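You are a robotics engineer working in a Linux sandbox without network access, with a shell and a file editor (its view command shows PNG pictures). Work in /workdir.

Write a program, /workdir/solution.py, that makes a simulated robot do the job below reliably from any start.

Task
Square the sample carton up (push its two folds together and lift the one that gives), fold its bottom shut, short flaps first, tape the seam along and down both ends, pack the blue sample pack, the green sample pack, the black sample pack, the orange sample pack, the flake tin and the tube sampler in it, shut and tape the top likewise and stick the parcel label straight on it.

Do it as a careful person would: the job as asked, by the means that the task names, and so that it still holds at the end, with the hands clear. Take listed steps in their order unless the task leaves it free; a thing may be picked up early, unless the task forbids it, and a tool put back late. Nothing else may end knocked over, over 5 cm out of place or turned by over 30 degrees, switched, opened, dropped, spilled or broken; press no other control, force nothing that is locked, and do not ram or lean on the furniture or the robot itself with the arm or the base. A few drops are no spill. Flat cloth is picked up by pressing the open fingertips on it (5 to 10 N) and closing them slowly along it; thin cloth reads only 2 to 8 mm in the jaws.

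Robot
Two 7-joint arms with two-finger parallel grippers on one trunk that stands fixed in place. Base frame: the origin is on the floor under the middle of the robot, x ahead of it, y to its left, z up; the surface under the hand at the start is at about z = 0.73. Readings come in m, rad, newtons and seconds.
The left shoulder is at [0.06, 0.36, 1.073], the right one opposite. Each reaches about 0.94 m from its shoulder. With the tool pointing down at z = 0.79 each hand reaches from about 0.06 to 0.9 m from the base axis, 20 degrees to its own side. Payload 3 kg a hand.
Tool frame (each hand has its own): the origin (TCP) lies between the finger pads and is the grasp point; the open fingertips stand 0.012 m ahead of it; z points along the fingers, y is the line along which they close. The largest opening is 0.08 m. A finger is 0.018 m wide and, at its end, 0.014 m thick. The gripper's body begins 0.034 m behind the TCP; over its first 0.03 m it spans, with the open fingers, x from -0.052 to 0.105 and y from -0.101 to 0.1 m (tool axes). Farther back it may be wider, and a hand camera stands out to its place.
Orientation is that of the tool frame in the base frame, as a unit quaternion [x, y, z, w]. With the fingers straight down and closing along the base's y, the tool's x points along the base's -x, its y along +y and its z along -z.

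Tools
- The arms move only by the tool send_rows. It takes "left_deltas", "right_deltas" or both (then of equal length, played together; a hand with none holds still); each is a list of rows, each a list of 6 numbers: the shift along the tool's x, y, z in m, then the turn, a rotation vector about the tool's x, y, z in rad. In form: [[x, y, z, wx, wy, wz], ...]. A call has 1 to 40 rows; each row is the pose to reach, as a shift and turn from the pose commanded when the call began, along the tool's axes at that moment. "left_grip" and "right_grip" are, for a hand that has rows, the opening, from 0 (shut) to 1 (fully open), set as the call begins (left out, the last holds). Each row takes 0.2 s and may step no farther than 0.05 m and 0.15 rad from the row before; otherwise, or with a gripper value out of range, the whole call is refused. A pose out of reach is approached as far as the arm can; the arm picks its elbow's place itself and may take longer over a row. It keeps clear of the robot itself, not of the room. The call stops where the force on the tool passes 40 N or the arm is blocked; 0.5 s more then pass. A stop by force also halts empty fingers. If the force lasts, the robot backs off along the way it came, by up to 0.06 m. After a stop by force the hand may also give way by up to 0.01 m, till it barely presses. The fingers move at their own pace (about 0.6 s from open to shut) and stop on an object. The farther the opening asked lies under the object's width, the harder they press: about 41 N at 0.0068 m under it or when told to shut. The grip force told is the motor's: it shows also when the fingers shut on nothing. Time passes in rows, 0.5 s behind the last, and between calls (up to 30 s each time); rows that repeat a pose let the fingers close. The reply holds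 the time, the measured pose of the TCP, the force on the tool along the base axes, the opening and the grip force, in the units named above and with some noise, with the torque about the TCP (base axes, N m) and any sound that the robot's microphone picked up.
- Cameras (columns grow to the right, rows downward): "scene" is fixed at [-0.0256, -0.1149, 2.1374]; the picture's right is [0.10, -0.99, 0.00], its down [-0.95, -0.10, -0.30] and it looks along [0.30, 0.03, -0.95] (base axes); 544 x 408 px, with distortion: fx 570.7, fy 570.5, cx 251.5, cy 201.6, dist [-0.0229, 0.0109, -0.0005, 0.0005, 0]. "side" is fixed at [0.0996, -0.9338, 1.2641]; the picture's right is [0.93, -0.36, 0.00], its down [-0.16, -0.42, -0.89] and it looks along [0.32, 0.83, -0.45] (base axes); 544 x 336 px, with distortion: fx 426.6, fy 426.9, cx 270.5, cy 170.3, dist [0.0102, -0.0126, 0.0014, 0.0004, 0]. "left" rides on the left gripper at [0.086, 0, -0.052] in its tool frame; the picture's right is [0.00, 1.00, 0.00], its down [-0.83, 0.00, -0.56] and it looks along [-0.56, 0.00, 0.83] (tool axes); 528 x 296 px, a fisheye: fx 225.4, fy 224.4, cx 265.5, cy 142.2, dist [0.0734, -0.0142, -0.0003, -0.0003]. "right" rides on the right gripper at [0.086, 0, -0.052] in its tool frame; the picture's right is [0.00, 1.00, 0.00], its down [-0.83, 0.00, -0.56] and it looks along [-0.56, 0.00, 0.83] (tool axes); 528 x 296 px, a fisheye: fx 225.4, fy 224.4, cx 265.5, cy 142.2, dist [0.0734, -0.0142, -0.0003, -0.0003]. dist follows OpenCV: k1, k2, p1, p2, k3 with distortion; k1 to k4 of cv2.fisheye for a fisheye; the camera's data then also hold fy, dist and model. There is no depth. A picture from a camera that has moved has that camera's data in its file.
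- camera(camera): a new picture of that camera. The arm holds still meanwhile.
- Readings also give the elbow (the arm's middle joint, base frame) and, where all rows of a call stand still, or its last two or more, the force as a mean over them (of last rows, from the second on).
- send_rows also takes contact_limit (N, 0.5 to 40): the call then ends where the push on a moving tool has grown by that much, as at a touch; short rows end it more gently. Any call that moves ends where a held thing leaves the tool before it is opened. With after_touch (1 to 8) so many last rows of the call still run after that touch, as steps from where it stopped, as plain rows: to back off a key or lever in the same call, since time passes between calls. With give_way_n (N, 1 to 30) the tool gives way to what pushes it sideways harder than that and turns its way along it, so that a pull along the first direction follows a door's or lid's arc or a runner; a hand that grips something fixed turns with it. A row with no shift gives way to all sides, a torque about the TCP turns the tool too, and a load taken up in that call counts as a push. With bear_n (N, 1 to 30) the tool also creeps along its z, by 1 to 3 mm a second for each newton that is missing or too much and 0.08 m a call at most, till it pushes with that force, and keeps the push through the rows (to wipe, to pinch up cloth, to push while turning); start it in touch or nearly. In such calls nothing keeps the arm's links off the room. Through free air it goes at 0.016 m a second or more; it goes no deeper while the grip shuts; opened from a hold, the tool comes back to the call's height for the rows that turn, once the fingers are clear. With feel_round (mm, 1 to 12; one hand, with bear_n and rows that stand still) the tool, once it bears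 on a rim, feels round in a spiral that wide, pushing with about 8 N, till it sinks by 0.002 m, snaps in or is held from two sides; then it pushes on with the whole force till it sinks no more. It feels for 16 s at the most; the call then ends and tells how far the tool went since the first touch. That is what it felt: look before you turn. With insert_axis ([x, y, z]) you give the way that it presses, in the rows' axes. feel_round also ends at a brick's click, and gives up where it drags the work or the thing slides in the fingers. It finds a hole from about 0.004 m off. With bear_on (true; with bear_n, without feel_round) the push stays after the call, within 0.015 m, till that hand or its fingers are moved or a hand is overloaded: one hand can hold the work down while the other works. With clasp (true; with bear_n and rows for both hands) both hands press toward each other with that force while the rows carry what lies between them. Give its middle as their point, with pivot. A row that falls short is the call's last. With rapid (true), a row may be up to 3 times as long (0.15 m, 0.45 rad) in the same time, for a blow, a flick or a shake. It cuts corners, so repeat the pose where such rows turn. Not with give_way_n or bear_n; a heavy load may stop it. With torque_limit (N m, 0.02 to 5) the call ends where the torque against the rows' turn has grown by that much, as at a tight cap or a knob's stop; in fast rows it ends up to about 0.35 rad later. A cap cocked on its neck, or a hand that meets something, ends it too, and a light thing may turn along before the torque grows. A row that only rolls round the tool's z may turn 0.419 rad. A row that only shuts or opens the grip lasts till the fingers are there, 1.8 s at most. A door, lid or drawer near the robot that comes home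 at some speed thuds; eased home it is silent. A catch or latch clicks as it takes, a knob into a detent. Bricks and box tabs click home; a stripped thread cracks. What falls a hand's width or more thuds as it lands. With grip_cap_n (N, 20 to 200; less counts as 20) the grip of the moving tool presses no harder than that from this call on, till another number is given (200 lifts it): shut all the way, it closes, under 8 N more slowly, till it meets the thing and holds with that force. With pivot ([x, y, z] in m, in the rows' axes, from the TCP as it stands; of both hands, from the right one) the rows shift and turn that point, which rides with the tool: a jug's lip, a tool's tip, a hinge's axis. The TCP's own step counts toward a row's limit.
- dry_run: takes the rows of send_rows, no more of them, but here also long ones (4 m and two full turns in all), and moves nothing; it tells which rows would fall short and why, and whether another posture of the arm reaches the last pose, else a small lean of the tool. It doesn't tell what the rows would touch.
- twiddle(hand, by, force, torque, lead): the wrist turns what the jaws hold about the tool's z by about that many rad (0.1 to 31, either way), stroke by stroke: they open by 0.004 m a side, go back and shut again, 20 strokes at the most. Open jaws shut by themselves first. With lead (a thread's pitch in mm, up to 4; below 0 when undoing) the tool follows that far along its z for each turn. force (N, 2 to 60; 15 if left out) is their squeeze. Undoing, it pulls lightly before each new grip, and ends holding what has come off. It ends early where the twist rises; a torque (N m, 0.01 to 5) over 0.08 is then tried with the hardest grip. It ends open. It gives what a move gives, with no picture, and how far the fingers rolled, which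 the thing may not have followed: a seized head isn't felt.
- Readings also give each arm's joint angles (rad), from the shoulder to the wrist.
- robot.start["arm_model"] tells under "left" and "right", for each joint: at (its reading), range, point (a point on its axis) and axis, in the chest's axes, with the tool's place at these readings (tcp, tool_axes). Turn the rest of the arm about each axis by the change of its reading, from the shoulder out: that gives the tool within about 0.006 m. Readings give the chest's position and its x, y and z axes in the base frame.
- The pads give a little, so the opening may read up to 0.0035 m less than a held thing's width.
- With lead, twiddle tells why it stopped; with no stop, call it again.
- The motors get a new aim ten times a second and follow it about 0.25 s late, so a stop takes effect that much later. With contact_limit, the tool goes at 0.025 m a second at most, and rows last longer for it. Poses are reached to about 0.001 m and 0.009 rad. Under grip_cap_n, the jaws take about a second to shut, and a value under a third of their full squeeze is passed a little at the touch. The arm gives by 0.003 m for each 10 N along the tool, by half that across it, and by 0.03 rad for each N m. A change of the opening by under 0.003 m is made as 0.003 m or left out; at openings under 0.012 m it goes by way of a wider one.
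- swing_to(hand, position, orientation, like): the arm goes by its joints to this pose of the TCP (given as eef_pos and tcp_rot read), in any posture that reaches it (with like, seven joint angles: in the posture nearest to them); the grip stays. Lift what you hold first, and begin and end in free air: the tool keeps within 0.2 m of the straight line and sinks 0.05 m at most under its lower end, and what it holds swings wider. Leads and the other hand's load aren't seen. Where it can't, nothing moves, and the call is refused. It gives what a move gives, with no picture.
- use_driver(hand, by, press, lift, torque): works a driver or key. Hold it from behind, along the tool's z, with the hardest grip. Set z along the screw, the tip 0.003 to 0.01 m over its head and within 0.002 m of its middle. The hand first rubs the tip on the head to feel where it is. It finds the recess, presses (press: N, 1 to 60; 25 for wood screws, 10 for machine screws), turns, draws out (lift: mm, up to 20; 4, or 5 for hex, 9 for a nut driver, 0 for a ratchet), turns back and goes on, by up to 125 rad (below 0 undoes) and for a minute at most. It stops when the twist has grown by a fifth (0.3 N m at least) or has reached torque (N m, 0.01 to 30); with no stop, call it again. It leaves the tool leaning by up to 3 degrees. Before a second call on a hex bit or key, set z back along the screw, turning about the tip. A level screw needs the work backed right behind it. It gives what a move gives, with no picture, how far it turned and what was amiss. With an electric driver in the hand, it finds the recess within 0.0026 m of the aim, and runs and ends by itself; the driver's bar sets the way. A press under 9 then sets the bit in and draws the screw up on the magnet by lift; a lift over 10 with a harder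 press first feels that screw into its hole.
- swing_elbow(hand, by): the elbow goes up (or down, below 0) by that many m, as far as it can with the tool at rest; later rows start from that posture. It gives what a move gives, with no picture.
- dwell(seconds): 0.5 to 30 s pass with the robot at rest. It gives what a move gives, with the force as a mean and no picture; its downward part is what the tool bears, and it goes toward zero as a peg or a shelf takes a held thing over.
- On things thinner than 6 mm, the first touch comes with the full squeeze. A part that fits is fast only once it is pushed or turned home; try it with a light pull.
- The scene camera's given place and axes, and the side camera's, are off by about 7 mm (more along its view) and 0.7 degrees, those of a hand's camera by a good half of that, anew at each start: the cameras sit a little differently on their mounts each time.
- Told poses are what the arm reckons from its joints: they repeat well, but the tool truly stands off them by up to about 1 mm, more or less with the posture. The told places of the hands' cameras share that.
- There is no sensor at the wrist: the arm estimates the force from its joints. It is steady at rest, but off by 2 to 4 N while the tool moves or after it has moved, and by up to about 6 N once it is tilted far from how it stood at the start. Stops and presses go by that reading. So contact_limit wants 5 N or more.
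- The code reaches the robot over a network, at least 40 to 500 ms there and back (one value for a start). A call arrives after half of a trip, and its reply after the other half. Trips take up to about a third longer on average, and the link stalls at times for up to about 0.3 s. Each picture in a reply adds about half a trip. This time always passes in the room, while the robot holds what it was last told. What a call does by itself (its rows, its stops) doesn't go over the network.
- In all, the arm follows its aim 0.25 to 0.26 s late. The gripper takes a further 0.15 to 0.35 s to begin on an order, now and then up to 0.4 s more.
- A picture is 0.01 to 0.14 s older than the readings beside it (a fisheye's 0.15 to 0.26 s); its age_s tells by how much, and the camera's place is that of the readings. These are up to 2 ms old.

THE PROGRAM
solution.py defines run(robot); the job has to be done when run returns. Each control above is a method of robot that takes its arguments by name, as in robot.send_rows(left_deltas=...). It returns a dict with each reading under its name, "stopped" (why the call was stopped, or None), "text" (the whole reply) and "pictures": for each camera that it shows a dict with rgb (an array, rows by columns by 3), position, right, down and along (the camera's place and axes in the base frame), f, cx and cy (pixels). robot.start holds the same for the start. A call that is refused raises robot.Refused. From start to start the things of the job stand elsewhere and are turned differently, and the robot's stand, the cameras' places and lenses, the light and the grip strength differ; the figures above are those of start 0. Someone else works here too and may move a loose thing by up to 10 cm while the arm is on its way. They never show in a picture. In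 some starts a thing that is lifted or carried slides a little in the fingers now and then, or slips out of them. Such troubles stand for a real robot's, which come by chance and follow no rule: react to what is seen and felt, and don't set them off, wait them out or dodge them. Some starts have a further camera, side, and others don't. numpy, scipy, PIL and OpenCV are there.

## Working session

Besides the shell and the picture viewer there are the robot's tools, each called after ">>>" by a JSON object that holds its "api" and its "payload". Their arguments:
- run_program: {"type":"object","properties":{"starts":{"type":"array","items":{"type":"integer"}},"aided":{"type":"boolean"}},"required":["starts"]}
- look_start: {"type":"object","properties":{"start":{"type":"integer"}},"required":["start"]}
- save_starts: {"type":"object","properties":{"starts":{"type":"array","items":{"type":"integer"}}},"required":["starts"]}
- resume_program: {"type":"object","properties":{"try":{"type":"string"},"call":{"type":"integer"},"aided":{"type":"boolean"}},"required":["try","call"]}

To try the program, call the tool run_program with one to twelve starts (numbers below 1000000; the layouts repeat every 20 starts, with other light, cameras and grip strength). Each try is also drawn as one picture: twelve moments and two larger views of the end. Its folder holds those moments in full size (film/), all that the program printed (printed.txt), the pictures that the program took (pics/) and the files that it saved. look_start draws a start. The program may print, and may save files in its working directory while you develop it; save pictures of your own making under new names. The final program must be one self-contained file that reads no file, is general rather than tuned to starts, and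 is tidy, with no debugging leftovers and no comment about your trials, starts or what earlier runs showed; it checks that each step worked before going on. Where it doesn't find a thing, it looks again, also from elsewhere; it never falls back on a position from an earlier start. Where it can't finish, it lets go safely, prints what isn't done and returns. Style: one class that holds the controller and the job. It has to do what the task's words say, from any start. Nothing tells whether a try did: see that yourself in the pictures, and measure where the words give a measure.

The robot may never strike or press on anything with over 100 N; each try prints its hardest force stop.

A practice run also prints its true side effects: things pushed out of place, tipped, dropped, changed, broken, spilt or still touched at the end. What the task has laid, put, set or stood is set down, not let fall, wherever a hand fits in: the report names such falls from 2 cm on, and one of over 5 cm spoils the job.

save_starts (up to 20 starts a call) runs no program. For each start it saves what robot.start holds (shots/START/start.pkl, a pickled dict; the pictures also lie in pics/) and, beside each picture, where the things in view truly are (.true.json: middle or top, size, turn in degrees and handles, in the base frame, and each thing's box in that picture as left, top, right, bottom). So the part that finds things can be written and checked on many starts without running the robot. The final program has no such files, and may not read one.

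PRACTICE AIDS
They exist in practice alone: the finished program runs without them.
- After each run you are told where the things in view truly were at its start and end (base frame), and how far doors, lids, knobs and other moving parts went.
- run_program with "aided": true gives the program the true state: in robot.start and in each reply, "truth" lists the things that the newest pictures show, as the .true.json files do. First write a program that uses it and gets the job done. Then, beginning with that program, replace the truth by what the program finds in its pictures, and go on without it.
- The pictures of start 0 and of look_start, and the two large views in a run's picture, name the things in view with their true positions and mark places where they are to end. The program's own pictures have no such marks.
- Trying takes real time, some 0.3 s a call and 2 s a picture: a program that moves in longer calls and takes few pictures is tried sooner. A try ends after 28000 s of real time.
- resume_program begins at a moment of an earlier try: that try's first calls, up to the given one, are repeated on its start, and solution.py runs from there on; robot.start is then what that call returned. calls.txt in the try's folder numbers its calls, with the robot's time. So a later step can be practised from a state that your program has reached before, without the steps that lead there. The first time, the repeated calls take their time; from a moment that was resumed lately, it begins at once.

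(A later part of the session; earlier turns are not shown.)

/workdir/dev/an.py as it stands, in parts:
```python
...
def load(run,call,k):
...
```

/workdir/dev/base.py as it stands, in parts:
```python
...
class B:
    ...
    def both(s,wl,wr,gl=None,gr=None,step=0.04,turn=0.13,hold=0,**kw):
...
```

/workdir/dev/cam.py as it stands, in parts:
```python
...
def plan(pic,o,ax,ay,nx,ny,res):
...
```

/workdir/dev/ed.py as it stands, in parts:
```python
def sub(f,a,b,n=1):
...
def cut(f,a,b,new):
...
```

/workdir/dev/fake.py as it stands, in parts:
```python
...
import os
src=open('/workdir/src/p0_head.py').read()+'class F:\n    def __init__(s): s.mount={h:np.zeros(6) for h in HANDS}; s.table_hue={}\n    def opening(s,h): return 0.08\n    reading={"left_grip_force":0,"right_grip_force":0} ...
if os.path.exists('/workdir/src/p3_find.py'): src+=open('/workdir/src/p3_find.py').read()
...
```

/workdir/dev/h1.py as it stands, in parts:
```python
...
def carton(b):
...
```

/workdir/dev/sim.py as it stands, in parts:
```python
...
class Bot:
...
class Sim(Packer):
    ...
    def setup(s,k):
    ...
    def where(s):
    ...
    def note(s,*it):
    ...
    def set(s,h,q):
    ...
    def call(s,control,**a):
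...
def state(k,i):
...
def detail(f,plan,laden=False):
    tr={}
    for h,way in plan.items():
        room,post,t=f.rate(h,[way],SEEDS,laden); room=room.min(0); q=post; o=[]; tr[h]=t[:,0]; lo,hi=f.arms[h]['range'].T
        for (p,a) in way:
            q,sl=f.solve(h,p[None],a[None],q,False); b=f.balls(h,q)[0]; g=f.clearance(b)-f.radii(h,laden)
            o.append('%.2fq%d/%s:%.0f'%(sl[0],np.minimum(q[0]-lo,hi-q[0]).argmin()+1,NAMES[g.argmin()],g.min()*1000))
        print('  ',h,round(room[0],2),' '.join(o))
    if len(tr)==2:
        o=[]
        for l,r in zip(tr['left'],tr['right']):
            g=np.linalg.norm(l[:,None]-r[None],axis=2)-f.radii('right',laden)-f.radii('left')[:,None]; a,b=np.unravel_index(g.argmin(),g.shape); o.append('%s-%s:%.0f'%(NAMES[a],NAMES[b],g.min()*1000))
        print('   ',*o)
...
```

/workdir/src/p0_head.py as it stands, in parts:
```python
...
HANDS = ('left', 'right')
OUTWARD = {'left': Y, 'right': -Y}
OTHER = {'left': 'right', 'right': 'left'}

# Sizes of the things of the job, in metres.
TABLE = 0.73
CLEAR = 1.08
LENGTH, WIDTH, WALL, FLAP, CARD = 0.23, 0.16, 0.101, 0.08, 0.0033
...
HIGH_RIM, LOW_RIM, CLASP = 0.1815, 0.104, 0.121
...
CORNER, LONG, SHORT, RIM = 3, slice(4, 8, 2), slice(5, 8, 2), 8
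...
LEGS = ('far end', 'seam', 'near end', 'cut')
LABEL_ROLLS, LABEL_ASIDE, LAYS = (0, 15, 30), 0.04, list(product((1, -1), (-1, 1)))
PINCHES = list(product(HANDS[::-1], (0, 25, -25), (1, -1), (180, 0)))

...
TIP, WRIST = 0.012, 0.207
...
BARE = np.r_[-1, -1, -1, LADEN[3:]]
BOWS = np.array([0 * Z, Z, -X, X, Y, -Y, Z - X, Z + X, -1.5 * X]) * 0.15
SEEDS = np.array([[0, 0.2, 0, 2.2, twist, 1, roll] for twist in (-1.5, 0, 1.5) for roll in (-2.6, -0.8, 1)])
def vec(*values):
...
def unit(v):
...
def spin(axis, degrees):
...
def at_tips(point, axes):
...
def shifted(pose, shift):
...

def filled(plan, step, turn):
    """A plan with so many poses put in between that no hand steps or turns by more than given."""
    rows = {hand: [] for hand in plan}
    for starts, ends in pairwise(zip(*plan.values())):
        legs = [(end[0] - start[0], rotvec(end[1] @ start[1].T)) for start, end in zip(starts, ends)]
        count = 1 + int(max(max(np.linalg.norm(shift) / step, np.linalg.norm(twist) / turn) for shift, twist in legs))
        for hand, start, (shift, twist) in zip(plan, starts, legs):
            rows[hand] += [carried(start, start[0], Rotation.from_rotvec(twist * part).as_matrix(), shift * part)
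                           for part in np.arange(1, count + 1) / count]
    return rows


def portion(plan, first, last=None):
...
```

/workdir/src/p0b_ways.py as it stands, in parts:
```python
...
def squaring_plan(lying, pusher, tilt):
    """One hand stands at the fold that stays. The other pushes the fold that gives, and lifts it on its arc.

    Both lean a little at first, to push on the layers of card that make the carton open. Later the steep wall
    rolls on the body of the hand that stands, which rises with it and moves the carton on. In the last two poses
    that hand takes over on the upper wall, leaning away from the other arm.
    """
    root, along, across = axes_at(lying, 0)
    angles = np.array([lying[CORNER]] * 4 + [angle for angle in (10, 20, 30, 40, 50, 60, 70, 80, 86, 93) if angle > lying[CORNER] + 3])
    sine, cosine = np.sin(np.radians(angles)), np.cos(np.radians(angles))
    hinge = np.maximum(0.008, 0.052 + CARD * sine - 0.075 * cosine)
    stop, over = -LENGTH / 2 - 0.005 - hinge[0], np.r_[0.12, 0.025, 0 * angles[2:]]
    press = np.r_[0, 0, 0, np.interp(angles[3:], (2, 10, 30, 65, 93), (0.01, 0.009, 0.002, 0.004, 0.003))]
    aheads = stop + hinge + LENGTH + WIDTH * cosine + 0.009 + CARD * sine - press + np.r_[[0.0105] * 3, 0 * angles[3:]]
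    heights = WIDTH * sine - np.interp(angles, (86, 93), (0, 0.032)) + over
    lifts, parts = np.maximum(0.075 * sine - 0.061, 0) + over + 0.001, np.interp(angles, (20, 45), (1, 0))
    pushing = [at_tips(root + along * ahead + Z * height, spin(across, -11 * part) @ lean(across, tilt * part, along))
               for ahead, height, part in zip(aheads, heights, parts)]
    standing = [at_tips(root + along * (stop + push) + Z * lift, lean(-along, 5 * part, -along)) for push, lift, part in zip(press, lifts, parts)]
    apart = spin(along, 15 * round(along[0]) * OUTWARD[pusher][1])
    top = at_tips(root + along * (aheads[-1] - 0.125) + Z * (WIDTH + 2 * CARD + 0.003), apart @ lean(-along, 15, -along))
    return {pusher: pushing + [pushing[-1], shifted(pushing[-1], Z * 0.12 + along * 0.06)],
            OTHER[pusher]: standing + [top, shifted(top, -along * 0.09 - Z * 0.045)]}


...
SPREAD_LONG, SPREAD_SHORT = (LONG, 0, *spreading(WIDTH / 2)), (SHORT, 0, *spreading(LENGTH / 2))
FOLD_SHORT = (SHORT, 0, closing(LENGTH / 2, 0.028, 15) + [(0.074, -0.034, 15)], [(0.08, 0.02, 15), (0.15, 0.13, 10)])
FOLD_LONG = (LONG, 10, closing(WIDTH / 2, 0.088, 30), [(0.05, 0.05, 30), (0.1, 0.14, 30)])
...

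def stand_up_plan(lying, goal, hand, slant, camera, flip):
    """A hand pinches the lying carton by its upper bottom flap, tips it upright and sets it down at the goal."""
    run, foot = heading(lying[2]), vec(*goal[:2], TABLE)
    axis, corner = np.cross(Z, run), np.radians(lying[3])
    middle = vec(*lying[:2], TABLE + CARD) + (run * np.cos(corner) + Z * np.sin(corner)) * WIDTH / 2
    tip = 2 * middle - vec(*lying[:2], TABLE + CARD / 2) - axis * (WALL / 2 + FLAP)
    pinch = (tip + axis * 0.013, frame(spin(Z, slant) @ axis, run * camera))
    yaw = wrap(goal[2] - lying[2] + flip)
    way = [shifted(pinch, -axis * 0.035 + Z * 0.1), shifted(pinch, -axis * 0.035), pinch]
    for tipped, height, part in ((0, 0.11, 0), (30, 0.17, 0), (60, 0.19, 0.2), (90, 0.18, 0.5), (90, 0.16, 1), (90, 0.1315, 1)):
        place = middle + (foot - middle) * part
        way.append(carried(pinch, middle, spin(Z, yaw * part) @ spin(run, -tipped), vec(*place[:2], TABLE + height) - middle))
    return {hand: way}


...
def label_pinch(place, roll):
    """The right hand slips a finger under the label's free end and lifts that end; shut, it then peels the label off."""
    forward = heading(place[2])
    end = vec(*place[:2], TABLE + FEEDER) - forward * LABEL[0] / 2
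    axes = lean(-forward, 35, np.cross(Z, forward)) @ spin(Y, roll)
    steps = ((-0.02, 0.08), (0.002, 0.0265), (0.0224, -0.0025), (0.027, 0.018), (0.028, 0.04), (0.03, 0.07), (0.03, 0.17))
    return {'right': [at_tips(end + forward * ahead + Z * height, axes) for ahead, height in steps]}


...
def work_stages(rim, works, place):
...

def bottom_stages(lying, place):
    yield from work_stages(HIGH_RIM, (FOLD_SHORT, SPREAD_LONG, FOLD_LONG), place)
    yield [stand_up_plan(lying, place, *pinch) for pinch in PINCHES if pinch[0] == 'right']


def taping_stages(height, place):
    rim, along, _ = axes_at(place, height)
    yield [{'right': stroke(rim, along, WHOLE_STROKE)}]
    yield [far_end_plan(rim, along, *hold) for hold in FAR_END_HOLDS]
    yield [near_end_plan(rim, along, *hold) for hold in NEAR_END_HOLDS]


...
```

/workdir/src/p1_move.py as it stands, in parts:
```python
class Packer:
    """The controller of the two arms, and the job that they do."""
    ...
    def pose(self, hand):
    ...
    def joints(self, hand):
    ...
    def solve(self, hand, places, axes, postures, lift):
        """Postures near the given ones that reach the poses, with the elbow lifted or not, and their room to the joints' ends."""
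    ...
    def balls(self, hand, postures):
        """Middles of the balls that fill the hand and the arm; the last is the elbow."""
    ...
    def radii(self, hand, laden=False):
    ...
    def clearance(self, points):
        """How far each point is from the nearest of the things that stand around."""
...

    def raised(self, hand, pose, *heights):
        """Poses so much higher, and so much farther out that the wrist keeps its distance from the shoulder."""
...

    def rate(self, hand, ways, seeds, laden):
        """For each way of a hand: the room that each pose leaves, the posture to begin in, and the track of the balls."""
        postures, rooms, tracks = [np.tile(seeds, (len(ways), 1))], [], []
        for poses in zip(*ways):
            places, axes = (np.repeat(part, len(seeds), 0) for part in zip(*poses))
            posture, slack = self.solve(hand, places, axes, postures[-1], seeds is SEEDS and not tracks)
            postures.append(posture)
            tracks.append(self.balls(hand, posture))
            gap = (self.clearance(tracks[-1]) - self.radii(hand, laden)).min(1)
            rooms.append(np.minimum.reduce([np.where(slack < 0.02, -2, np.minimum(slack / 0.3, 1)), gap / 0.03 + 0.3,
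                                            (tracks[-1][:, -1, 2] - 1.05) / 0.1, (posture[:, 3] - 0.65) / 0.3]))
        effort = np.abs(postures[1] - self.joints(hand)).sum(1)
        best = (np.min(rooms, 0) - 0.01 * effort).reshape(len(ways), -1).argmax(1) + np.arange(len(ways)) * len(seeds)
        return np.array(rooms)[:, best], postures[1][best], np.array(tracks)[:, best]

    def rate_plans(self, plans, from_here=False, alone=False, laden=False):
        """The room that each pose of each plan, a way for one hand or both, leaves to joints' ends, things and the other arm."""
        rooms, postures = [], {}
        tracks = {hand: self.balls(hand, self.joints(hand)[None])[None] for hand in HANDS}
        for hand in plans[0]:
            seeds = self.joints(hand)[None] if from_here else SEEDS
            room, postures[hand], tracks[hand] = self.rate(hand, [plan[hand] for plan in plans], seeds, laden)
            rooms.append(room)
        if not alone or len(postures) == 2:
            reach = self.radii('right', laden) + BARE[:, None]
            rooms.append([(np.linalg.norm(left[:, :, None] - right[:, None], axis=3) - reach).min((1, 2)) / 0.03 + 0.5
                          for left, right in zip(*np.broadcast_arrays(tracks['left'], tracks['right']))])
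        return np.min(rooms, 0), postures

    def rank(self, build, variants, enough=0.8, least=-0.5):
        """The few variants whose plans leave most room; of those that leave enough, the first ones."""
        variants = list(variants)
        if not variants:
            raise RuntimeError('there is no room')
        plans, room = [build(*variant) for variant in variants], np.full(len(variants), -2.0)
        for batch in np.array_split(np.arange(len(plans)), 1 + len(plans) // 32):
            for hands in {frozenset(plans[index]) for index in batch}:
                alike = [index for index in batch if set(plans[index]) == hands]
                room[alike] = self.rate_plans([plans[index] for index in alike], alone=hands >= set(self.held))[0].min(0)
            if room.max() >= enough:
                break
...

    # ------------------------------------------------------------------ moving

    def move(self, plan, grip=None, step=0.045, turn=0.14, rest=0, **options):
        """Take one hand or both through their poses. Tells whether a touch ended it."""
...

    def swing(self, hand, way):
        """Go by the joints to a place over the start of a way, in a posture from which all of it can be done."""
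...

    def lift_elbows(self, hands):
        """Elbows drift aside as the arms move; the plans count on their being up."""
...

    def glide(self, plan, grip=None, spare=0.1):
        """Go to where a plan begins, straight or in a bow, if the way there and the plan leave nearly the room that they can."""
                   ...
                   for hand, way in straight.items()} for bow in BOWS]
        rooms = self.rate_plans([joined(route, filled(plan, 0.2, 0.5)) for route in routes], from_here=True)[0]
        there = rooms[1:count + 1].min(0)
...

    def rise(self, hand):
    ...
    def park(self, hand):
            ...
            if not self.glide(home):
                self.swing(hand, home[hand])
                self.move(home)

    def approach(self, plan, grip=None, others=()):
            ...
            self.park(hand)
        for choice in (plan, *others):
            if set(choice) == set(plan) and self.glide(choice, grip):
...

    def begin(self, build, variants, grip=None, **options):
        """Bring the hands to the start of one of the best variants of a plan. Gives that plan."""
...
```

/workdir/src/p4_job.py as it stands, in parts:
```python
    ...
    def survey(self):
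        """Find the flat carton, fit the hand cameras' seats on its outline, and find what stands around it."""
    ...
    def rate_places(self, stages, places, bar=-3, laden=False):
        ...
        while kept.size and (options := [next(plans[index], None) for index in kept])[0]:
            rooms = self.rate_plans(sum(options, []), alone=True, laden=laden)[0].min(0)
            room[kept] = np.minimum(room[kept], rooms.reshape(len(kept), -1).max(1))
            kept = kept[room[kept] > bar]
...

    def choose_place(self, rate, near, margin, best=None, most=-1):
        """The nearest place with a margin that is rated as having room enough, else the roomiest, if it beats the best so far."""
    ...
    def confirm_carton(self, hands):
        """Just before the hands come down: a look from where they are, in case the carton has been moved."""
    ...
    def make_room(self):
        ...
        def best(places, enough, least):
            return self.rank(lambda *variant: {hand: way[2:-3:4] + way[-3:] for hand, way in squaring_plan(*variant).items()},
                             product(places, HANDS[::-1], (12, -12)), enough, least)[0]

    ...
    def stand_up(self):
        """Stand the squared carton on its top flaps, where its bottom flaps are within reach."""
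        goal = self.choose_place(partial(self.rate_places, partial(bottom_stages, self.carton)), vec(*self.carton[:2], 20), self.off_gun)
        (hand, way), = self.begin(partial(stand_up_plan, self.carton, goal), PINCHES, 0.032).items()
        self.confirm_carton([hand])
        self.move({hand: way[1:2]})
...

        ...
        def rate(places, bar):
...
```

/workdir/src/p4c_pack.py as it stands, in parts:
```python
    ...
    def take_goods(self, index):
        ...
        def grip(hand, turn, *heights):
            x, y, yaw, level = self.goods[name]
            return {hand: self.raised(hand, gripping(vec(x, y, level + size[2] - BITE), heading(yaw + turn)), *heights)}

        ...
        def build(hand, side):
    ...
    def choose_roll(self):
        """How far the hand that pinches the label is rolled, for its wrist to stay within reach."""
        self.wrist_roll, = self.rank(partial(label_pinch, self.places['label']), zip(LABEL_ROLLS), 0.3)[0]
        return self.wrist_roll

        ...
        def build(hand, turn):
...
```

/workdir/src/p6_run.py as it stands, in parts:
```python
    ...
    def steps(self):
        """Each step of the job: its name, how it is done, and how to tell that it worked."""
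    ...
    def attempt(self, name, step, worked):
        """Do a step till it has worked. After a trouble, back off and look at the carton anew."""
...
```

```bash
cd /workdir; cat > dev/g1.py <<'E'
import sys; sys.argv=['x']+sys.argv[1:]
exec(open('/workdir/dev/sim.py').read())
k,i=int(sys.argv[1]),int(sys.argv[2])
s=state(k,i-1); s.verbose=True
old=Packer.rate_plans
def rp(self,plans,from_here=False,**kw):
    r=old(self,plans,from_here,**kw)
    if from_here and len(sys.argv)>3: print('      glide',self.where()); print(r[0].T.round(1)[:int(sys.argv[3])]); print('       q',*[self.joints(h) for h in plans[0]])
    elif len(plans)==1 and len(sys.argv)>3: print('      ideal',r[0].T.round(1),*r[1].values())
    return r
Packer.rate_plans=rp
try: s.attempt(*s.steps()[i])
except SystemExit: pass
E
python3 dev/g1.py 2 1 2 | tail -32 | cut -c1-250;  python3 dev/g1.py 1 18 2 | tail -32 | cut -c1-250
```

```text
       q [ 0.584 -0.381 -0.144  2.669 -0.071  0.852 -1.597] [ 0.433 -0.095  0.32   2.377  0.04   0.856 -1.369]
      ideal [[-2.   0.8  0.5  0.7  0.7  0.6  0.2  0.1  0.2  0.3  0.3  0.4  0.5  0.5  0.5  0.5]] [[ 0.342 -0.298 -0.195  3.037 -0.983  0.332 -0.508]] [[ 0.376 -0.073  0.328  2.841  0.285  0.326 -1.137]]
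      glide rp<glide<rise
[[1. 1. 1. 1.]
 [1. 1. 1. 1.]]
       q [ 0.433 -0.095  0.32   2.377  0.04   0.856 -1.369]
      ideal [[1.]] [[ 0.408 -0.202  0.331  2.262  0.074  1.072 -1.397]]
   send_rows glide<rise<park [0.413 0.027 1.08 ] [ 0.413 -0.192  0.999] 
      glide rp<glide<park
[[1. 1. 1. 1. 1. 1. 1. 1. 1. 1. 1. 1. 1. 1. 1. 1. 1. 1.]
 [1. 1. 1. 1. 1. 1. 1. 1. 1. 1. 1. 1. 1. 1. 1. 1. 1. 1.]]
       q [ 0.434 -0.2    0.307  2.262  0.068  1.072 -1.393]
      ideal [[1.]] [[-0.538 -0.528  0.15   2.511  0.082  1.154 -0.442]]
   send_rows glide<park<approach [0.42 0.5  1.1 ] [ 0.413 -0.192  0.999] 
      glide rp<glide<rise
[[1. 1. 1. 1.]
 [1. 1. 1. 1.]]
       q [ 0.584 -0.381 -0.144  2.669 -0.071  0.852 -1.597]
      ideal [[1.]] [[ 0.575 -0.493 -0.121  2.538 -0.065  1.094 -1.597]]
   send_rows glide<rise<swing [0.42 0.5  1.1 ] [ 0.413 -0.192  1.08 ] 
   swing_to swing<approach<square_up [0.42 0.5  1.1 ] [ 0.272 -0.29   1.08 ] 
   swing_to swing<approach<square_up [0.35  0.226 1.08 ] [ 0.272 -0.29   1.08 ] 
     elbow [[ 1.214 -1.418 -0.46   2.923 -0.729  1.69  -0.494]] [[ 0.672 -1.278 -0.101  2.976 -0.381  1.397 -0.891]]
   swing_elbow lift_elbows<glide<approach [0.35  0.226 1.08 ] [ 0.272 -0.29   1.08 ] 
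     elbow [ 0.672 -1.278 -0.101  2.976 -0.381  1.397 -0.891]
      glide rp<glide<approach
[[ 0.2 -2.  -2.  -2.  -2.  -2.  -2.   0.9  0.5  0.7  0.7  0.6  0.3  0.2  0.3  0.4  0.4  0.5  0.6  0.6  0.6  0.6  0.6]
 [ 0.2  0.6  0.8  0.8  0.4 -2.  -2.   0.9  0.5  0.7  0.7  0.6  0.2  0.1  0.2  0.3  0.4  0.4  0.5  0.5  0.5  0.5  0.6]]
       q [ 0.672 -1.278 -0.101  2.976 -0.381  1.397 -0.891] [ 0.467 -0.773 -0.071  2.743  0.033  1.136 -1.171]
      ideal [[-2.   0.8  0.5  0.7  0.7  0.6  0.2  0.1  0.2  0.3  0.3  0.4  0.5  0.5  0.5  0.5]] [[ 0.231 -0.299 -0.067  3.037 -0.915  0.305 -0.553]] [[ 0.517 -0.071  0.18   2.842  0.254  0.323 -1.115]]
Trouble in squaring the carton up: the arms found no way
     TROUBLE squaring the carton up the arms found no way
       q [ 0.511 -0.494  0.318  2.52   0.167  1.101 -0.331]
      ideal [[1.]] [[-0.299 -0.523 -0.065  2.512 -0.036  1.152 -0.34 ]]
   send_rows glide<park<approach [0.42 0.5  1.1 ] [ 0.32  -0.16   1.046] 
      glide rp<glide<approach
[[0.9 0.9 0.8 0.8 0.7 0.7 0.7 0.7 0.7 0.7 0.7 0.7 0.8 0.8 0.9 0.9 1.  1.  1.  1.  1.  1. ]
 [0.9 1.  1.  1.  1.  1.  1.  1.  1.  1.  1.  1.  1.  1.  1.  1.  1.  1.  1.  1.  1.  1. ]]
       q [ 0.498 -0.687  0.154  2.765  0.112  1.061 -0.485]
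      ideal [[1.]] [[-0.204 -0.175 -0.408  2.614  0.35   0.972  0.732]]
   send_rows glide<approach<begin [0.42 0.5  1.1 ] [ 0.393 -0.53   0.939] 
     rank (0,) [ 0.328  0.223 -2.   ]
      glide rp<glide<approach
[[ 1.   1.   0.6  0.3 -2.  -2.  -2.  -2.   0.4  0.7  0.6  0.6  0.5 -2. ]
 [ 1.   1.   1.   0.8  0.4 -2.  -2.  -2.  -2.  -2.  -2.  -2.  -2.  -2. ]]
       q [-0.338 -0.167 -0.273  2.612  0.377  0.98   0.711]
      ideal [[0.3 0.5 0.6 0.7 0.6 0.6 0.7]] [[ 0.218 -0.526 -1.293  2.938 -2.651  0.003 -3.058]]
      glide rp<glide<rise
[[1. 1. 1. 1. 1.]
 [1. 1. 1. 1. 1.]]
       q [-0.338 -0.167 -0.273  2.612  0.377  0.98   0.711]
      ideal [[1.]] [[-0.389 -0.396 -0.231  2.439  0.277  1.349  0.882]]
   send_rows glide<rise<swing [0.42 0.5  1.1 ] [ 0.393 -0.53   1.08 ] 
   swing_to swing<approach<take_label [0.42 0.5  1.1 ] [ 0.379 -0.66   1.08 ] 
     elbow [[-0.383 -0.589 -0.444  2.753  0.3    0.462  0.646]] [[-0.644 -0.538 -0.168  2.731  0.588  0.526  0.443]]
   swing_elbow lift_elbows<glide<approach [0.42 0.5  1.1 ] [ 0.379 -0.66   1.08 ] 
     elbow [-0.644 -0.538 -0.168  2.731  0.588  0.526  0.443]
      glide rp<glide<approach
[[ 1.   0.7  0.4  0.1 -2.  -2.  -2.  -2.   0.4  0.7  0.6  0.6  0.5 -2. ]
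 [ 1.   1.   0.9  0.8  0.4 -2.  -2.  -2.  -2.  -2.  -2.  -2.  -2.  -2. ]]
       q [-0.644 -0.538 -0.168  2.731  0.588  0.526  0.443]
      ideal [[0.3 0.5 0.6 0.7 0.6 0.6 0.7]] [[ 0.218 -0.526 -1.293  2.938 -2.651  0.003 -3.058]]
Trouble in laying the label on: the arms found no way
     TROUBLE laying the label on the arms found no way
```

```bash
cd /workdir; python3 - <<'E'
import pickle
for k in range(0,20,3): print(pickle.load(open(f'shots/{k}/start.pkl','rb'))['chest position'],end=' ')
E
cat > /tmp/t1.py <<'E'
import sys; sys.argv=['x']
exec(open('/workdir/dev/sim.py').read())
for k in (0,1,7,11,14):
    s=Sim(Bot(k)); s.setup(k); s.survey()
    if k==0: print(s.arms['right']['range'].T, s.arms['right']['point'][1])
    print(k,s.places['label'])
    for roll in (0,15,30,45):
        p=label_pinch(s.places['label'],roll); detail(s,p); print('      ',s.rate_plans([p],alone=True)[1])
E
python3 /tmp/t1.py
```

```text
[0.0001, -0.0002, 1.073] [-0.0001, 0.0002, 1.0728] [-0.0, 0.0001, 1.0731] [0.0002, -0.0, 1.073] [-0.0003, 0.0, 1.0729] [0.0001, 0.0, 1.0729] [0.0001, -0.0001, 1.0729] [[-2.862 -1.728 -2.862  0.105 -2.862 -0.576 -3.648]
 [ 2.862  1.728  2.862  3.037  2.862  3.124  2.077]] [ 0.06  -0.36   1.073]
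0 [ 0.415 -0.515  0.   ]
   right 0.7 0.21q4/h2:127 0.23q5/h3:71 0.21q5/h3:36 0.27q5/h2:49 0.31q4/h1:68 0.30q4/h1:90 0.21q6/h0:175
       {'right': array([[ 0.468, -0.508, -1.518,  2.814, -2.633, -0.072, -3.193]])}
   right -2.0 0.02q4/h2:125 0.15q4/h3:69 0.24q4/h3:34 0.22q4/h2:47 0.19q4/h1:65 0.16q4/h1:88 0.09q4/h0:173
       {'right': array([[-0.605, -0.355, -0.054,  3.02 ,  1.351,  0.571, -0.386]])}
   right 0.45 0.14q4/h12:112 0.23q4/h12:55 0.31q4/h12:20 0.29q4/h12:39 0.27q4/h1:59 0.25q4/h1:81 0.22q4/h0:166
       {'right': array([[-0.64 , -0.221, -0.211,  2.902,  1.069,  0.869, -0.333]])}
   right 0.57 0.29q4/h12:95 0.40q4/h12:38 0.47q4/h12:8 0.46q4/h12:26 0.44q4/h12:47 0.41q4/h1:70 0.35q4/h0:156
       {'right': array([[ 0.335, -0.113, -1.293,  2.749,  0.855,  1.097, -0.295]])}
1 [ 0.393 -0.508 -7.607]
   right 0.33 0.09q4/h0:123 0.15q4/h3:71 0.19q5/h3:36 0.19q4/h2:49 0.18q4/h1:68 0.18q4/h1:90 0.22q6/h0:175
       {'right': array([[ 0.218, -0.526, -1.293,  2.938, -2.651,  0.003, -3.058]])}
   right 0.22 0.24q4/h0:121 0.24q5/h3:69 0.23q5/h3:34 0.27q5/h2:47 0.31q5/h1:65 0.34q4/h1:88 0.07q6/h0:173
       {'right': array([[ 0.555, -0.541, -1.738,  2.79 , -2.615, -0.25 , -3.252]])}
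   right -2.0 0.00q4/h12:112 0.12q4/h12:55 0.21q4/h12:20 0.19q4/h12:39 0.17q4/h1:59 0.14q4/h1:81 0.09q4/h0:166
       {'right': array([[-0.573, -0.361, -0.284,  3.036,  1.137,  0.766, -0.283]])}
   right 0.53 0.16q4/h12:95 0.26q4/h12:38 0.34q4/h12:8 0.32q4/h12:26 0.30q4/h12:47 0.27q4/h1:70 0.24q4/h0:156
       {'right': array([[-0.606, -0.15 , -0.381,  2.879,  0.988,  1.084, -0.328]])}
7 [ 0.507 -0.405 -2.933]
   right 0.78 0.26q4/h2:127 0.25q5/h3:71 0.26q5/h3:36 0.32q5/h2:49 0.38q5/h1:68 0.40q4/h1:90 0.30q6/h0:175
       {'right': array([[ 0.895, -0.333, -1.287,  2.774, -2.504,  0.14 , -2.649]])}
   right 0.62 0.19q4/h2:125 0.31q4/h3:69 0.40q4/h3:34 0.39q4/h2:47 0.37q4/h1:65 0.34q4/h1:88 0.20q4/h0:173
       {'right': array([[ 0.073, -0.197, -0.137,  2.851,  2.01 ,  0.272, -0.479]])}
   right 0.55 0.16q4/h12:112 0.29q4/h12:55 0.38q4/h12:20 0.37q4/h12:39 0.34q4/h1:59 0.32q4/h1:81 0.25q4/h0:166
       {'right': array([[-0.01 , -0.189, -0.265,  2.872,  1.599,  0.595, -0.287]])}
   right 0.57 0.24q4/h12:95 0.36q4/h12:38 0.44q4/h12:8 0.43q4/h12:26 0.41q4/h12:47 0.40q4/h1:70 0.31q4/h0:156
       {'right': array([[ 0.661, -0.146, -1.13 ,  2.797,  1.315,  0.85 , -0.249]])}
11 [ 0.446 -0.405 -6.317]
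   right -2.0 -1.00q4/h0:160 -1.00q4/h3:39 -1.00q4/h5:8 -1.00q4/h3:29 -1.00q4/h2:51 -1.00q4/h0:85 -1.00q1/h0:198
       {'right': array([[ 0.636, -0.455, -0.549,  3.037,  0.684, -0.535,  1.022]])}
   right 0.51 0.14q4/h2:125 0.22q4/h3:69 0.24q5/h3:34 0.28q4/h2:47 0.26q4/h1:65 0.25q4/h1:88 0.23q6/h0:173
       {'right': array([[ 0.775, -0.602, -1.525,  2.884, -2.608,  0.011, -2.912]])}
   right 0.27 0.27q4/h12:112 0.30q5/h12:55 0.29q5/h12:20 0.33q5/h12:39 0.37q5/h1:59 0.38q6/h1:81 0.08q6/h0:166
       {'right': array([[ 1.   , -0.696, -1.911,  2.766, -2.517, -0.223, -3.223]])}
   right 0.2 0.06q4/h12:95 0.19q4/h12:38 0.28q4/h12:8 0.26q4/h12:26 0.24q4/h12:47 0.21q4/h1:70 0.16q4/h0:156
       {'right': array([[-0.396, -0.227, -0.154,  2.977,  1.364,  0.943, -0.299]])}
14 [ 0.45  -0.448  1.021]
   right 0.58 0.17q4/h2:127 0.22q5/h3:71 0.22q5/h3:36 0.28q4/h2:49 0.27q4/h1:68 0.26q4/h1:90 0.26q6/h0:175
       {'right': array([[ 0.599, -0.482, -1.347,  2.862, -2.605,  0.05 , -2.957]])}
   right 0.29 0.30q4/h2:125 0.28q5/h3:69 0.28q5/h3:34 0.32q5/h2:47 0.36q5/h1:65 0.41q4/h1:88 0.09q6/h0:173
       {'right': array([[ 0.892, -0.557, -1.765,  2.722, -2.607, -0.199, -3.134]])}
   right 0.28 0.08q4/h12:112 0.20q4/h12:55 0.29q4/h12:20 0.28q4/h12:39 0.25q4/h1:59 0.22q4/h1:81 0.18q4/h0:166
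       {'right': array([[-0.46 , -0.262, -0.107,  2.952,  1.294,  0.771, -0.302]])}
   right 0.57 0.21q4/h12:95 0.34q4/h12:38 0.41q4/h12:8 0.40q4/h12:26 0.38q4/h12:47 0.35q4/h1:70 0.28q4/h0:156
       {'right': array([[ 0.339, -0.183, -1.072,  2.829,  1.005,  0.96 , -0.252]])}
```

```bash
cd /workdir; cat > /tmp/e4.py <<'E'
exec(open('/workdir/dev/ed.py').read())
import re,glob
cut('p1_move.py','    def raised(self','    def rate(self','')
for f in glob.glob('/workdir/src/*.py'):
    s=open(f).read(); open(f,'w').write(s.replace('self.raised(','raised('))
sub('p0_head.py','def filled(plan','''def raised(hand, pose, *heights):
    """Poses so much higher, and so much farther out that the wrist keeps its distance from the shoulder."""
    way = []
    for height in heights:
        wrist = pose[0] + Z * height - pose[1][:, 2] * WRIST - SHOULDERS[hand]
        lack = np.sqrt(max(0.325 ** 2 - wrist[2] ** 2, 0)) - np.hypot(*wrist[:2])
        way.append(shifted(pose, Z * height + unit(wrist * (1, 1, 0)) * np.clip(lack, 0, max(height, 0) / 2)))
    return way


def filled(plan''')
sub('p0_head.py',"OTHER = {'left': 'right', 'right': 'left'}\n","OTHER = {'left': 'right', 'right': 'left'}\nSHOULDERS = {hand: (0.06, 0, 1.073) + OUTWARD[hand] * 0.36 for hand in HANDS}\n")
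sub('p0_head.py','LAYS = (0, 15, 30),','LAYS = (0, 15, 30, 40),')
sub('p0b_ways.py','''    stop, over = -LENGTH / 2 - 0.005 - hinge[0], np.r_[0.12, 0.025, 0 * angles[2:]]
    press = np.r_[0, 0, 0, np.interp(angles[3:], (2, 10, 30, 65, 93), (0.01, 0.009, 0.002, 0.004, 0.003))]
    aheads = stop + hinge + LENGTH + WIDTH * cosine + 0.009 + CARD * sine - press + np.r_[[0.0105] * 3, 0 * angles[3:]]
''','''    stop, over = -LENGTH / 2 - 0.005 - hinge[0], np.r_[0.025, 0 * angles[1:]]
    press = np.r_[0, 0, np.interp(angles[2:], (2, 10, 30, 65, 93), (0.01, 0.009, 0.002, 0.004, 0.003))]
    aheads = stop + hinge + LENGTH + WIDTH * cosine + 0.009 + CARD * sine - press + np.r_[0.0105, 0.0105, 0 * angles[2:]]
''')
sub('p0b_ways.py','[lying[CORNER]] * 4','[lying[CORNER]] * 3')
sub('p0b_ways.py','''    return {pusher: pushing + [pushing[-1], shifted(pushing[-1], Z * 0.12 + along * 0.06)],
            OTHER[pusher]: standing + [top, shifted(top, -along * 0.09 - Z * 0.045)]}''','''    ways = pushing + [pushing[-1], shifted(pushing[-1], Z * 0.12 + along * 0.06)], standing + [top, shifted(top, -along * 0.09 - Z * 0.045)]
    return {hand: raised(hand, way[0], 0.095) + way for hand, way in zip((pusher, OTHER[pusher]), ways)}''')
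sub('p0b_ways.py','''    steps = ((-0.02, 0.08), (0.002, 0.0265), (0.0224, -0.0025), (0.027, 0.018), (0.028, 0.04), (0.03, 0.07), (0.03, 0.17))
    return {'right': [at_tips(end + forward * ahead + Z * height, axes) for ahead, height in steps]}''',
'''    steps = ((0, -0.05, 0.08), (0.002, 0, 0.0265), (0.0224, 0, -0.0025), (0.027, 0, 0.018), (0.028, 0, 0.04), (0.03, 0, 0.07), (0.06, 0, 0.17))
    return {'right': [at_tips(end + spin(Z, place[2]) @ step, axes) for step in steps]}''')
cut('p0b_ways.py','def bottom_stages','def taping_stages','''def bottom_stages(lying, pinches, place):
    yield from work_stages(HIGH_RIM, (FOLD_SHORT, SPREAD_LONG, FOLD_LONG), place)
    yield [stand_up_plan(lying, place, *pinch) for pinch in pinches]


''')
sub('p0_head.py',"(0, 25, -25), (1, -1), (180, 0)))","(0, 25, -25), (1, -1)))")
sub('p0b_ways.py','hand, slant, camera, flip):','hand, slant, camera, flip=0):')
cut('p4_job.py','        goal = self.choose_place(partial(self.rate_places','        self.confirm_carton([hand])','''        best = self.rank(lambda *pinch: portion(stand_up_plan(self.carton, self.carton, *pinch), 0, 5), PINCHES, 0.6)
        pinches = [(*pinch, flip) for pinch in best for flip in (180, 0)]
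        goal = self.choose_place(partial(self.rate_places, partial(bottom_stages, self.carton, pinches)), vec(*self.carton[:2], 20), self.off_gun)
        (hand, way), = self.begin(partial(stand_up_plan, self.carton, goal), pinches, 0.032).items()
''')
sub('p4_job.py','''            rooms = self.rate_plans(sum(options, []), alone=True, laden=laden)[0].min(0)
            room[kept] = np.minimum(room[kept], rooms.reshape(len(kept), -1).max(1))''','''            room[kept] = np.minimum(room[kept], self.least_rooms(sum(options, []), laden=laden).reshape(len(kept), -1).max(1))''')
cut('p1_move.py','    def rate(self, hand','    # ------------------------------------------------------------------ moving','''    def rate(self, hand, ways, seeds, laden):
        """For each pose of each way of a hand, begun from the best of the seeds: the room left, the posture and the balls."""
        postures, rooms, tracks = [np.tile(seeds, (len(ways), 1))], [], []
        for poses in zip(*ways):
            places, axes = (np.repeat(part, len(seeds), 0) for part in zip(*poses))
            posture, slack = self.solve(hand, places, axes, postures[-1], seeds is SEEDS and not tracks)
            postures.append(posture)
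            tracks.append(self.balls(hand, posture))
            gap = (self.clearance(tracks[-1]) - self.radii(hand, laden)).min(1)
            rooms.append(np.minimum.reduce([np.where(slack < 0.02, -2, np.minimum(slack / 0.3, 1)), gap / 0.03 + 0.3,
                                            (tracks[-1][:, -1, 2] - 1.05) / 0.1, (posture[:, 3] - 0.65) / 0.3]))
        effort = np.abs(postures[1] - self.joints(hand)).sum(1)
        best = (np.min(rooms, 0) - 0.01 * effort).reshape(len(ways), -1).argmax(1) + np.arange(len(ways)) * len(seeds)
        return [np.array(each)[:, best] for each in (rooms, postures[1:], tracks)]

    def rate_plans(self, plans, starts=None, alone=False, laden=False):
        """The room that each pose of each plan leaves to joints' ends, things and the other arm, and the postures.

        A plan is a way for one hand or both. It begins near the postures given by starts(hand), or else in the best ones.
        """
        rooms, postures = [], {}
        tracks = {hand: self.balls(hand, self.joints(hand)[None])[None] for hand in HANDS}
        for hand in plans[0]:
            seeds = starts(hand)[None] if starts else SEEDS
            room, postures[hand], tracks[hand] = self.rate(hand, [plan[hand] for plan in plans], seeds, laden)
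            rooms.append(room)
        if not alone or len(postures) == 2:
            reach = self.radii('right', laden) + BARE[:, None]
            rooms.append([(np.linalg.norm(left[:, :, None] - right[:, None], axis=3) - reach).min((1, 2)) / 0.03 + 0.3
                          for left, right in zip(*np.broadcast_arrays(tracks['left'], tracks['right']))])
        return np.min(rooms, 0), postures

    def least_rooms(self, plans, **options):
        """The least room that each plan leaves. An idle hand is taken to go aside, unless it holds something."""
        room = np.zeros(len(plans))
        for hands in {frozenset(plan) for plan in plans}:
            alike = [index for index, plan in enumerate(plans) if set(plan) == hands]
            room[alike] = self.rate_plans([plans[index] for index in alike], alone=hands >= set(self.held), **options)[0].min(0)
        return room

    def rank(self, build, variants, enough=0.8, least=-0.5, **options):
        """The few variants whose plans leave most room; of those that leave enough, the first ones."""
        variants = list(variants)
        room = np.full(len(variants), -2.0)
        for first in range(0, len(variants), 32):
            if room.max() < enough:
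                room[first:first + 32] = self.least_rooms([build(*variant) for variant in variants[first:first + 32]], **options)
        if room.max(initial=-2) < least:
            raise RuntimeError('it is out of reach')
        order = np.argsort(0.1 * np.linspace(0, 1, len(room)) - np.minimum(room, enough))[:4]
        self.note('rank', variants[order[0]], room[order])
        return [variants[index] for index in order if room[index] >= min(0.4, room[order[0]])]

''')
cut('p1_move.py','    def swing(self, hand','    def lift_elbows','''    def swing(self, plan):
        """One hand after the other goes by its joints into the best posture for a plan, over its start if it can, and then there."""
        for hand, best in self.rate_plans([plan], alone=True)[1].items():
            place, axes = plan[hand][0]
            ends = [vec(*place[:2], max(place[2], CLEAR - sunk)) + aside
                    for sunk in (0, 0.07, 0.14) for aside in (OUTWARD[hand] * 0.1, *BOWS / 2)]
            ways = [{hand: [(point, axes) for point in np.linspace(place, end, 7)]} for end in ends]
            rooms, postures = self.rate_plans(ways, lambda _: best[0, 0])
            self.rise(hand)
            for pick in np.argsort(0.005 * np.arange(len(ends)) - np.minimum(rooms[1:].min(0), 0.3) - np.minimum(rooms[-1], 0.5))[:6]:
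                with suppress(self.robot.Refused):
                    self.call('swing_to', hand=hand, position=ends[pick].tolist(), like=postures[hand][-1, pick].tolist(),
                              orientation=Rotation.from_matrix(axes).as_quat().tolist())
                    break
            else:
                raise RuntimeError('the arm found no way')
            self.aim[hand] = self.pose(hand)
            self.move({hand: plan[hand][:1]})

''')
sub('p1_move.py','for route in routes], from_here=True)[0]','for route in routes], self.joints)[0]')
sub('p1_move.py','''                self.swing(hand, home[hand])
                self.move(home)
''','''                self.swing(home)
''')
cut('p1_move.py','        for choice in (plan, *others):','    def begin(','''        for spare, choice in product((0.1, 0.3), (plan, *others)):
            if set(choice) == set(plan) and self.glide(choice, grip, spare):
                return choice
        for hand in list(plan)[1:]:
            self.park(hand)
        self.swing(plan)
        self.move(portion(plan, 0, 1), grip)
        return plan

''')
sub('p4c_pack.py','zip(LABEL_ROLLS), 0.3)','zip(LABEL_ROLLS), 0.3, starts=self.joints)')
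sub('p4_job.py','way[2:-3:4] + way[-3:]','way[:1] + way[2:-3:4] + way[-3:]')
E
python3 /tmp/e4.py; sed -i 's/q=post; o=\[\]/q=post[0]; o=[]/' dev/sim.py; sed -i 's/def rp(self,plans,from_here=False/def rp(self,plans,from_here=None/; s/\*r\[1\].values()/*[v[0,0] for v in r[1].values()]/' dev/g1.py; time python3 dev/sim.py -p 0-7
```

```text
## 0 ok cpu 69 slides 5
  1: joint 2 l4 square_up
  2: place [ 0.384 -0.041 10.   ] 0.62
  6: place [ 0.434 -0.041 40.   ] 0.62; place-slide; joint 0 r4 close_on_gun<take_gun<tape_seam
  7: place [ 0.459 -0.091 20.   ] 0.55; place-slide
  9: place [ 0.384 -0.116  0.   ] 0.62; place-slide; joint 0 l7 work<work<bend_flaps
  16: place [ 0.384 -0.116 10.   ] 0.62; place-slide; arms -24 a1-a1 fold_top
  17: place [ 0.334 -0.091 60.   ] 0.62; place-slide; swing l; swing r; arms -3 a0-g2 stand_back<tape_seam; joint 0 r4 close_on_gun<take_gun<tape_seam
## 1 FAILED 17 cpu 56 slides 6
  2: place [ 0.433 -0.025 20.   ] 0.62
  6: place [ 0.433 -0.025 40.   ] 0.61; place-slide
  7: place [ 0.383 -0.075 60.   ] 0.52; place-slide; swing l; swing r
  9: place [ 0.358 -0.075 30.   ] 0.62; place-slide; swing l; swing r
  10: place [ 0.358 -0.1   30.   ] 0.62; place-slide
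  16: swing l; swing r
  17: place [ 0.358 -0.025 60.   ] 0.41; place-slide; place [ 0.358 -0.025 50.   ] 0.62; short left 0.004 stand_back<tape_seam; TROUBLE a pose was out of reach; arms 4 elbow-h16 work<work<slide_for
## 2 ok cpu 54 slides 5
  2: place [ 0.369 -0.055 10.   ] 0.62
  4: arms -33 h16-a4 glide<approach<begin; joint 2 r3 glide<approach<begin
  6: place [ 0.369 -0.055 50.   ] 0.62; place-slide; joint 0 r3 glide<approach<begin
  7: place [ 0.394 -0.105 60.   ] 0.62; place-slide; swing l; swing r
  9: place [ 0.344 -0.08  30.   ] 0.62; place-slide; swing l; swing r
  10: place [ 0.344 -0.105 30.   ] 0.62; place-slide
  16: swing l; swing r
  17: LOW place [ 0.344 -0.08  60.   ] 0.33; place-slide; rank 0.11 begin<work<work; swing l; swing r; short left 0.011 work<work<slide_for; arms -9 h16-elbow glide<rise<park; joint 0 l1 work<work<slide_for
## 3 ok cpu 58 slides 4
  2: place [ 0.479  0.    20.   ] 0.62
  6: place [ 0.504  0.    30.   ] 0.62; place-slide
  7: place [ 0.504  0.    30.   ] 0.58; swing l; swing r
  10: place [ 0.504 -0.025 10.   ] 0.62; place-slide
  16: place [ 0.479 -0.05  10.   ] 0.62; place-slide; swing l; swing r
  17: place [ 0.479 -0.05  30.   ] 0.62; place-slide
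  18: joint 0 r7 lay_label
## 4 ok cpu 69 slides 5
  1: arms -2 a1-h16 square_up
  2: place [ 0.46  -0.057 20.   ] 0.62
  6: place [ 0.485 -0.057 30.   ] 0.62; place-slide
  7: place [ 0.41  -0.082 60.   ] 0.60; place-slide; swing l; swing r
  9: place [ 0.36  -0.082 30.   ] 0.62; place-slide; swing l; swing r
  10: place [ 0.36  -0.107 30.   ] 0.62; place-slide
  16: swing l; swing r
  17: place [ 0.385 -0.057 50.   ] 0.62; place-slide
## 5 ok cpu 63 slides 6
  2: place [ 0.403 -0.1    0.   ] 0.62
  4: arms 4 h16-a2 glide<approach<begin
  6: place [ 0.403 -0.1   40.   ] 0.60; place-slide
  7: place [ 0.353 -0.15  50.   ] 0.49; place-slide; place [ 0.353 -0.15  50.   ] 0.62; swing l; swing r; joint 0 l5 carry<turn_over
  9: place [ 0.353 -0.1   20.   ] 0.62; place-slide; joint 0 l3 glide<approach<begin
  10: place [ 0.353 -0.125 10.   ] 0.62; place-slide
  16: place [ 0.353 -0.125 20.   ] 0.62; place-slide; swing l; swing r
  17: place [ 0.353 -0.125 50.   ] 0.62; place-slide; swing l; swing r; arms 2 h16-elbow glide<rise<park; joint 1 l6 work<work<slide_for
  18: swing r
## 6 ok cpu 39 slides 3
  2: place [ 0.482 -0.098 10.   ] 0.62
  6: place [ 0.482 -0.098 30.   ] 0.62; place-slide
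  7: place [  0.432  -0.148 -10.   ] 0.48; place-slide; place [  0.432  -0.148 -10.   ] 0.61
  16: swing l; swing r; joint 0 l7 fold_top
  17: place [ 0.457 -0.148 30.   ] 0.62; place-slide; arms 2 a1-a1 work<work<slide_for
## 7 ok cpu 82 slides 7
  2: place [ 0.467  0.038 20.   ] 0.62
  6: place [ 0.442  0.038 40.   ] 0.62; place-slide
  7: place [ 0.492  0.013 30.   ] 0.44; place-slide; place [ 0.492  0.013 30.   ] 0.57; swing l; swing r
  9: place [ 0.492  0.013 50.   ] 0.62; place-slide
  10: place [ 0.492 -0.012 50.   ] 0.62; place-slide; swing l; swing r
  16: place [ 0.442 -0.062 20.   ] 0.62; place-slide; swing l; swing r; place [ 0.417 -0.062 10.   ] 0.62; joint 0 l6 lift_elbows<glide<approach
  17: place [ 0.467  0.088 10.   ] 0.38; place-slide; rank 0.16 begin<work<work; place [ 0.467  0.088 10.   ] 0.56; arms -6 a1-a1 work<work<slide_for
  18: joint 0 r7 glide<approach<begin
Trouble in taping the top: a pose was out of reach
real	4m34.950s
user	8m9.106s
sys	0m1.421s
```

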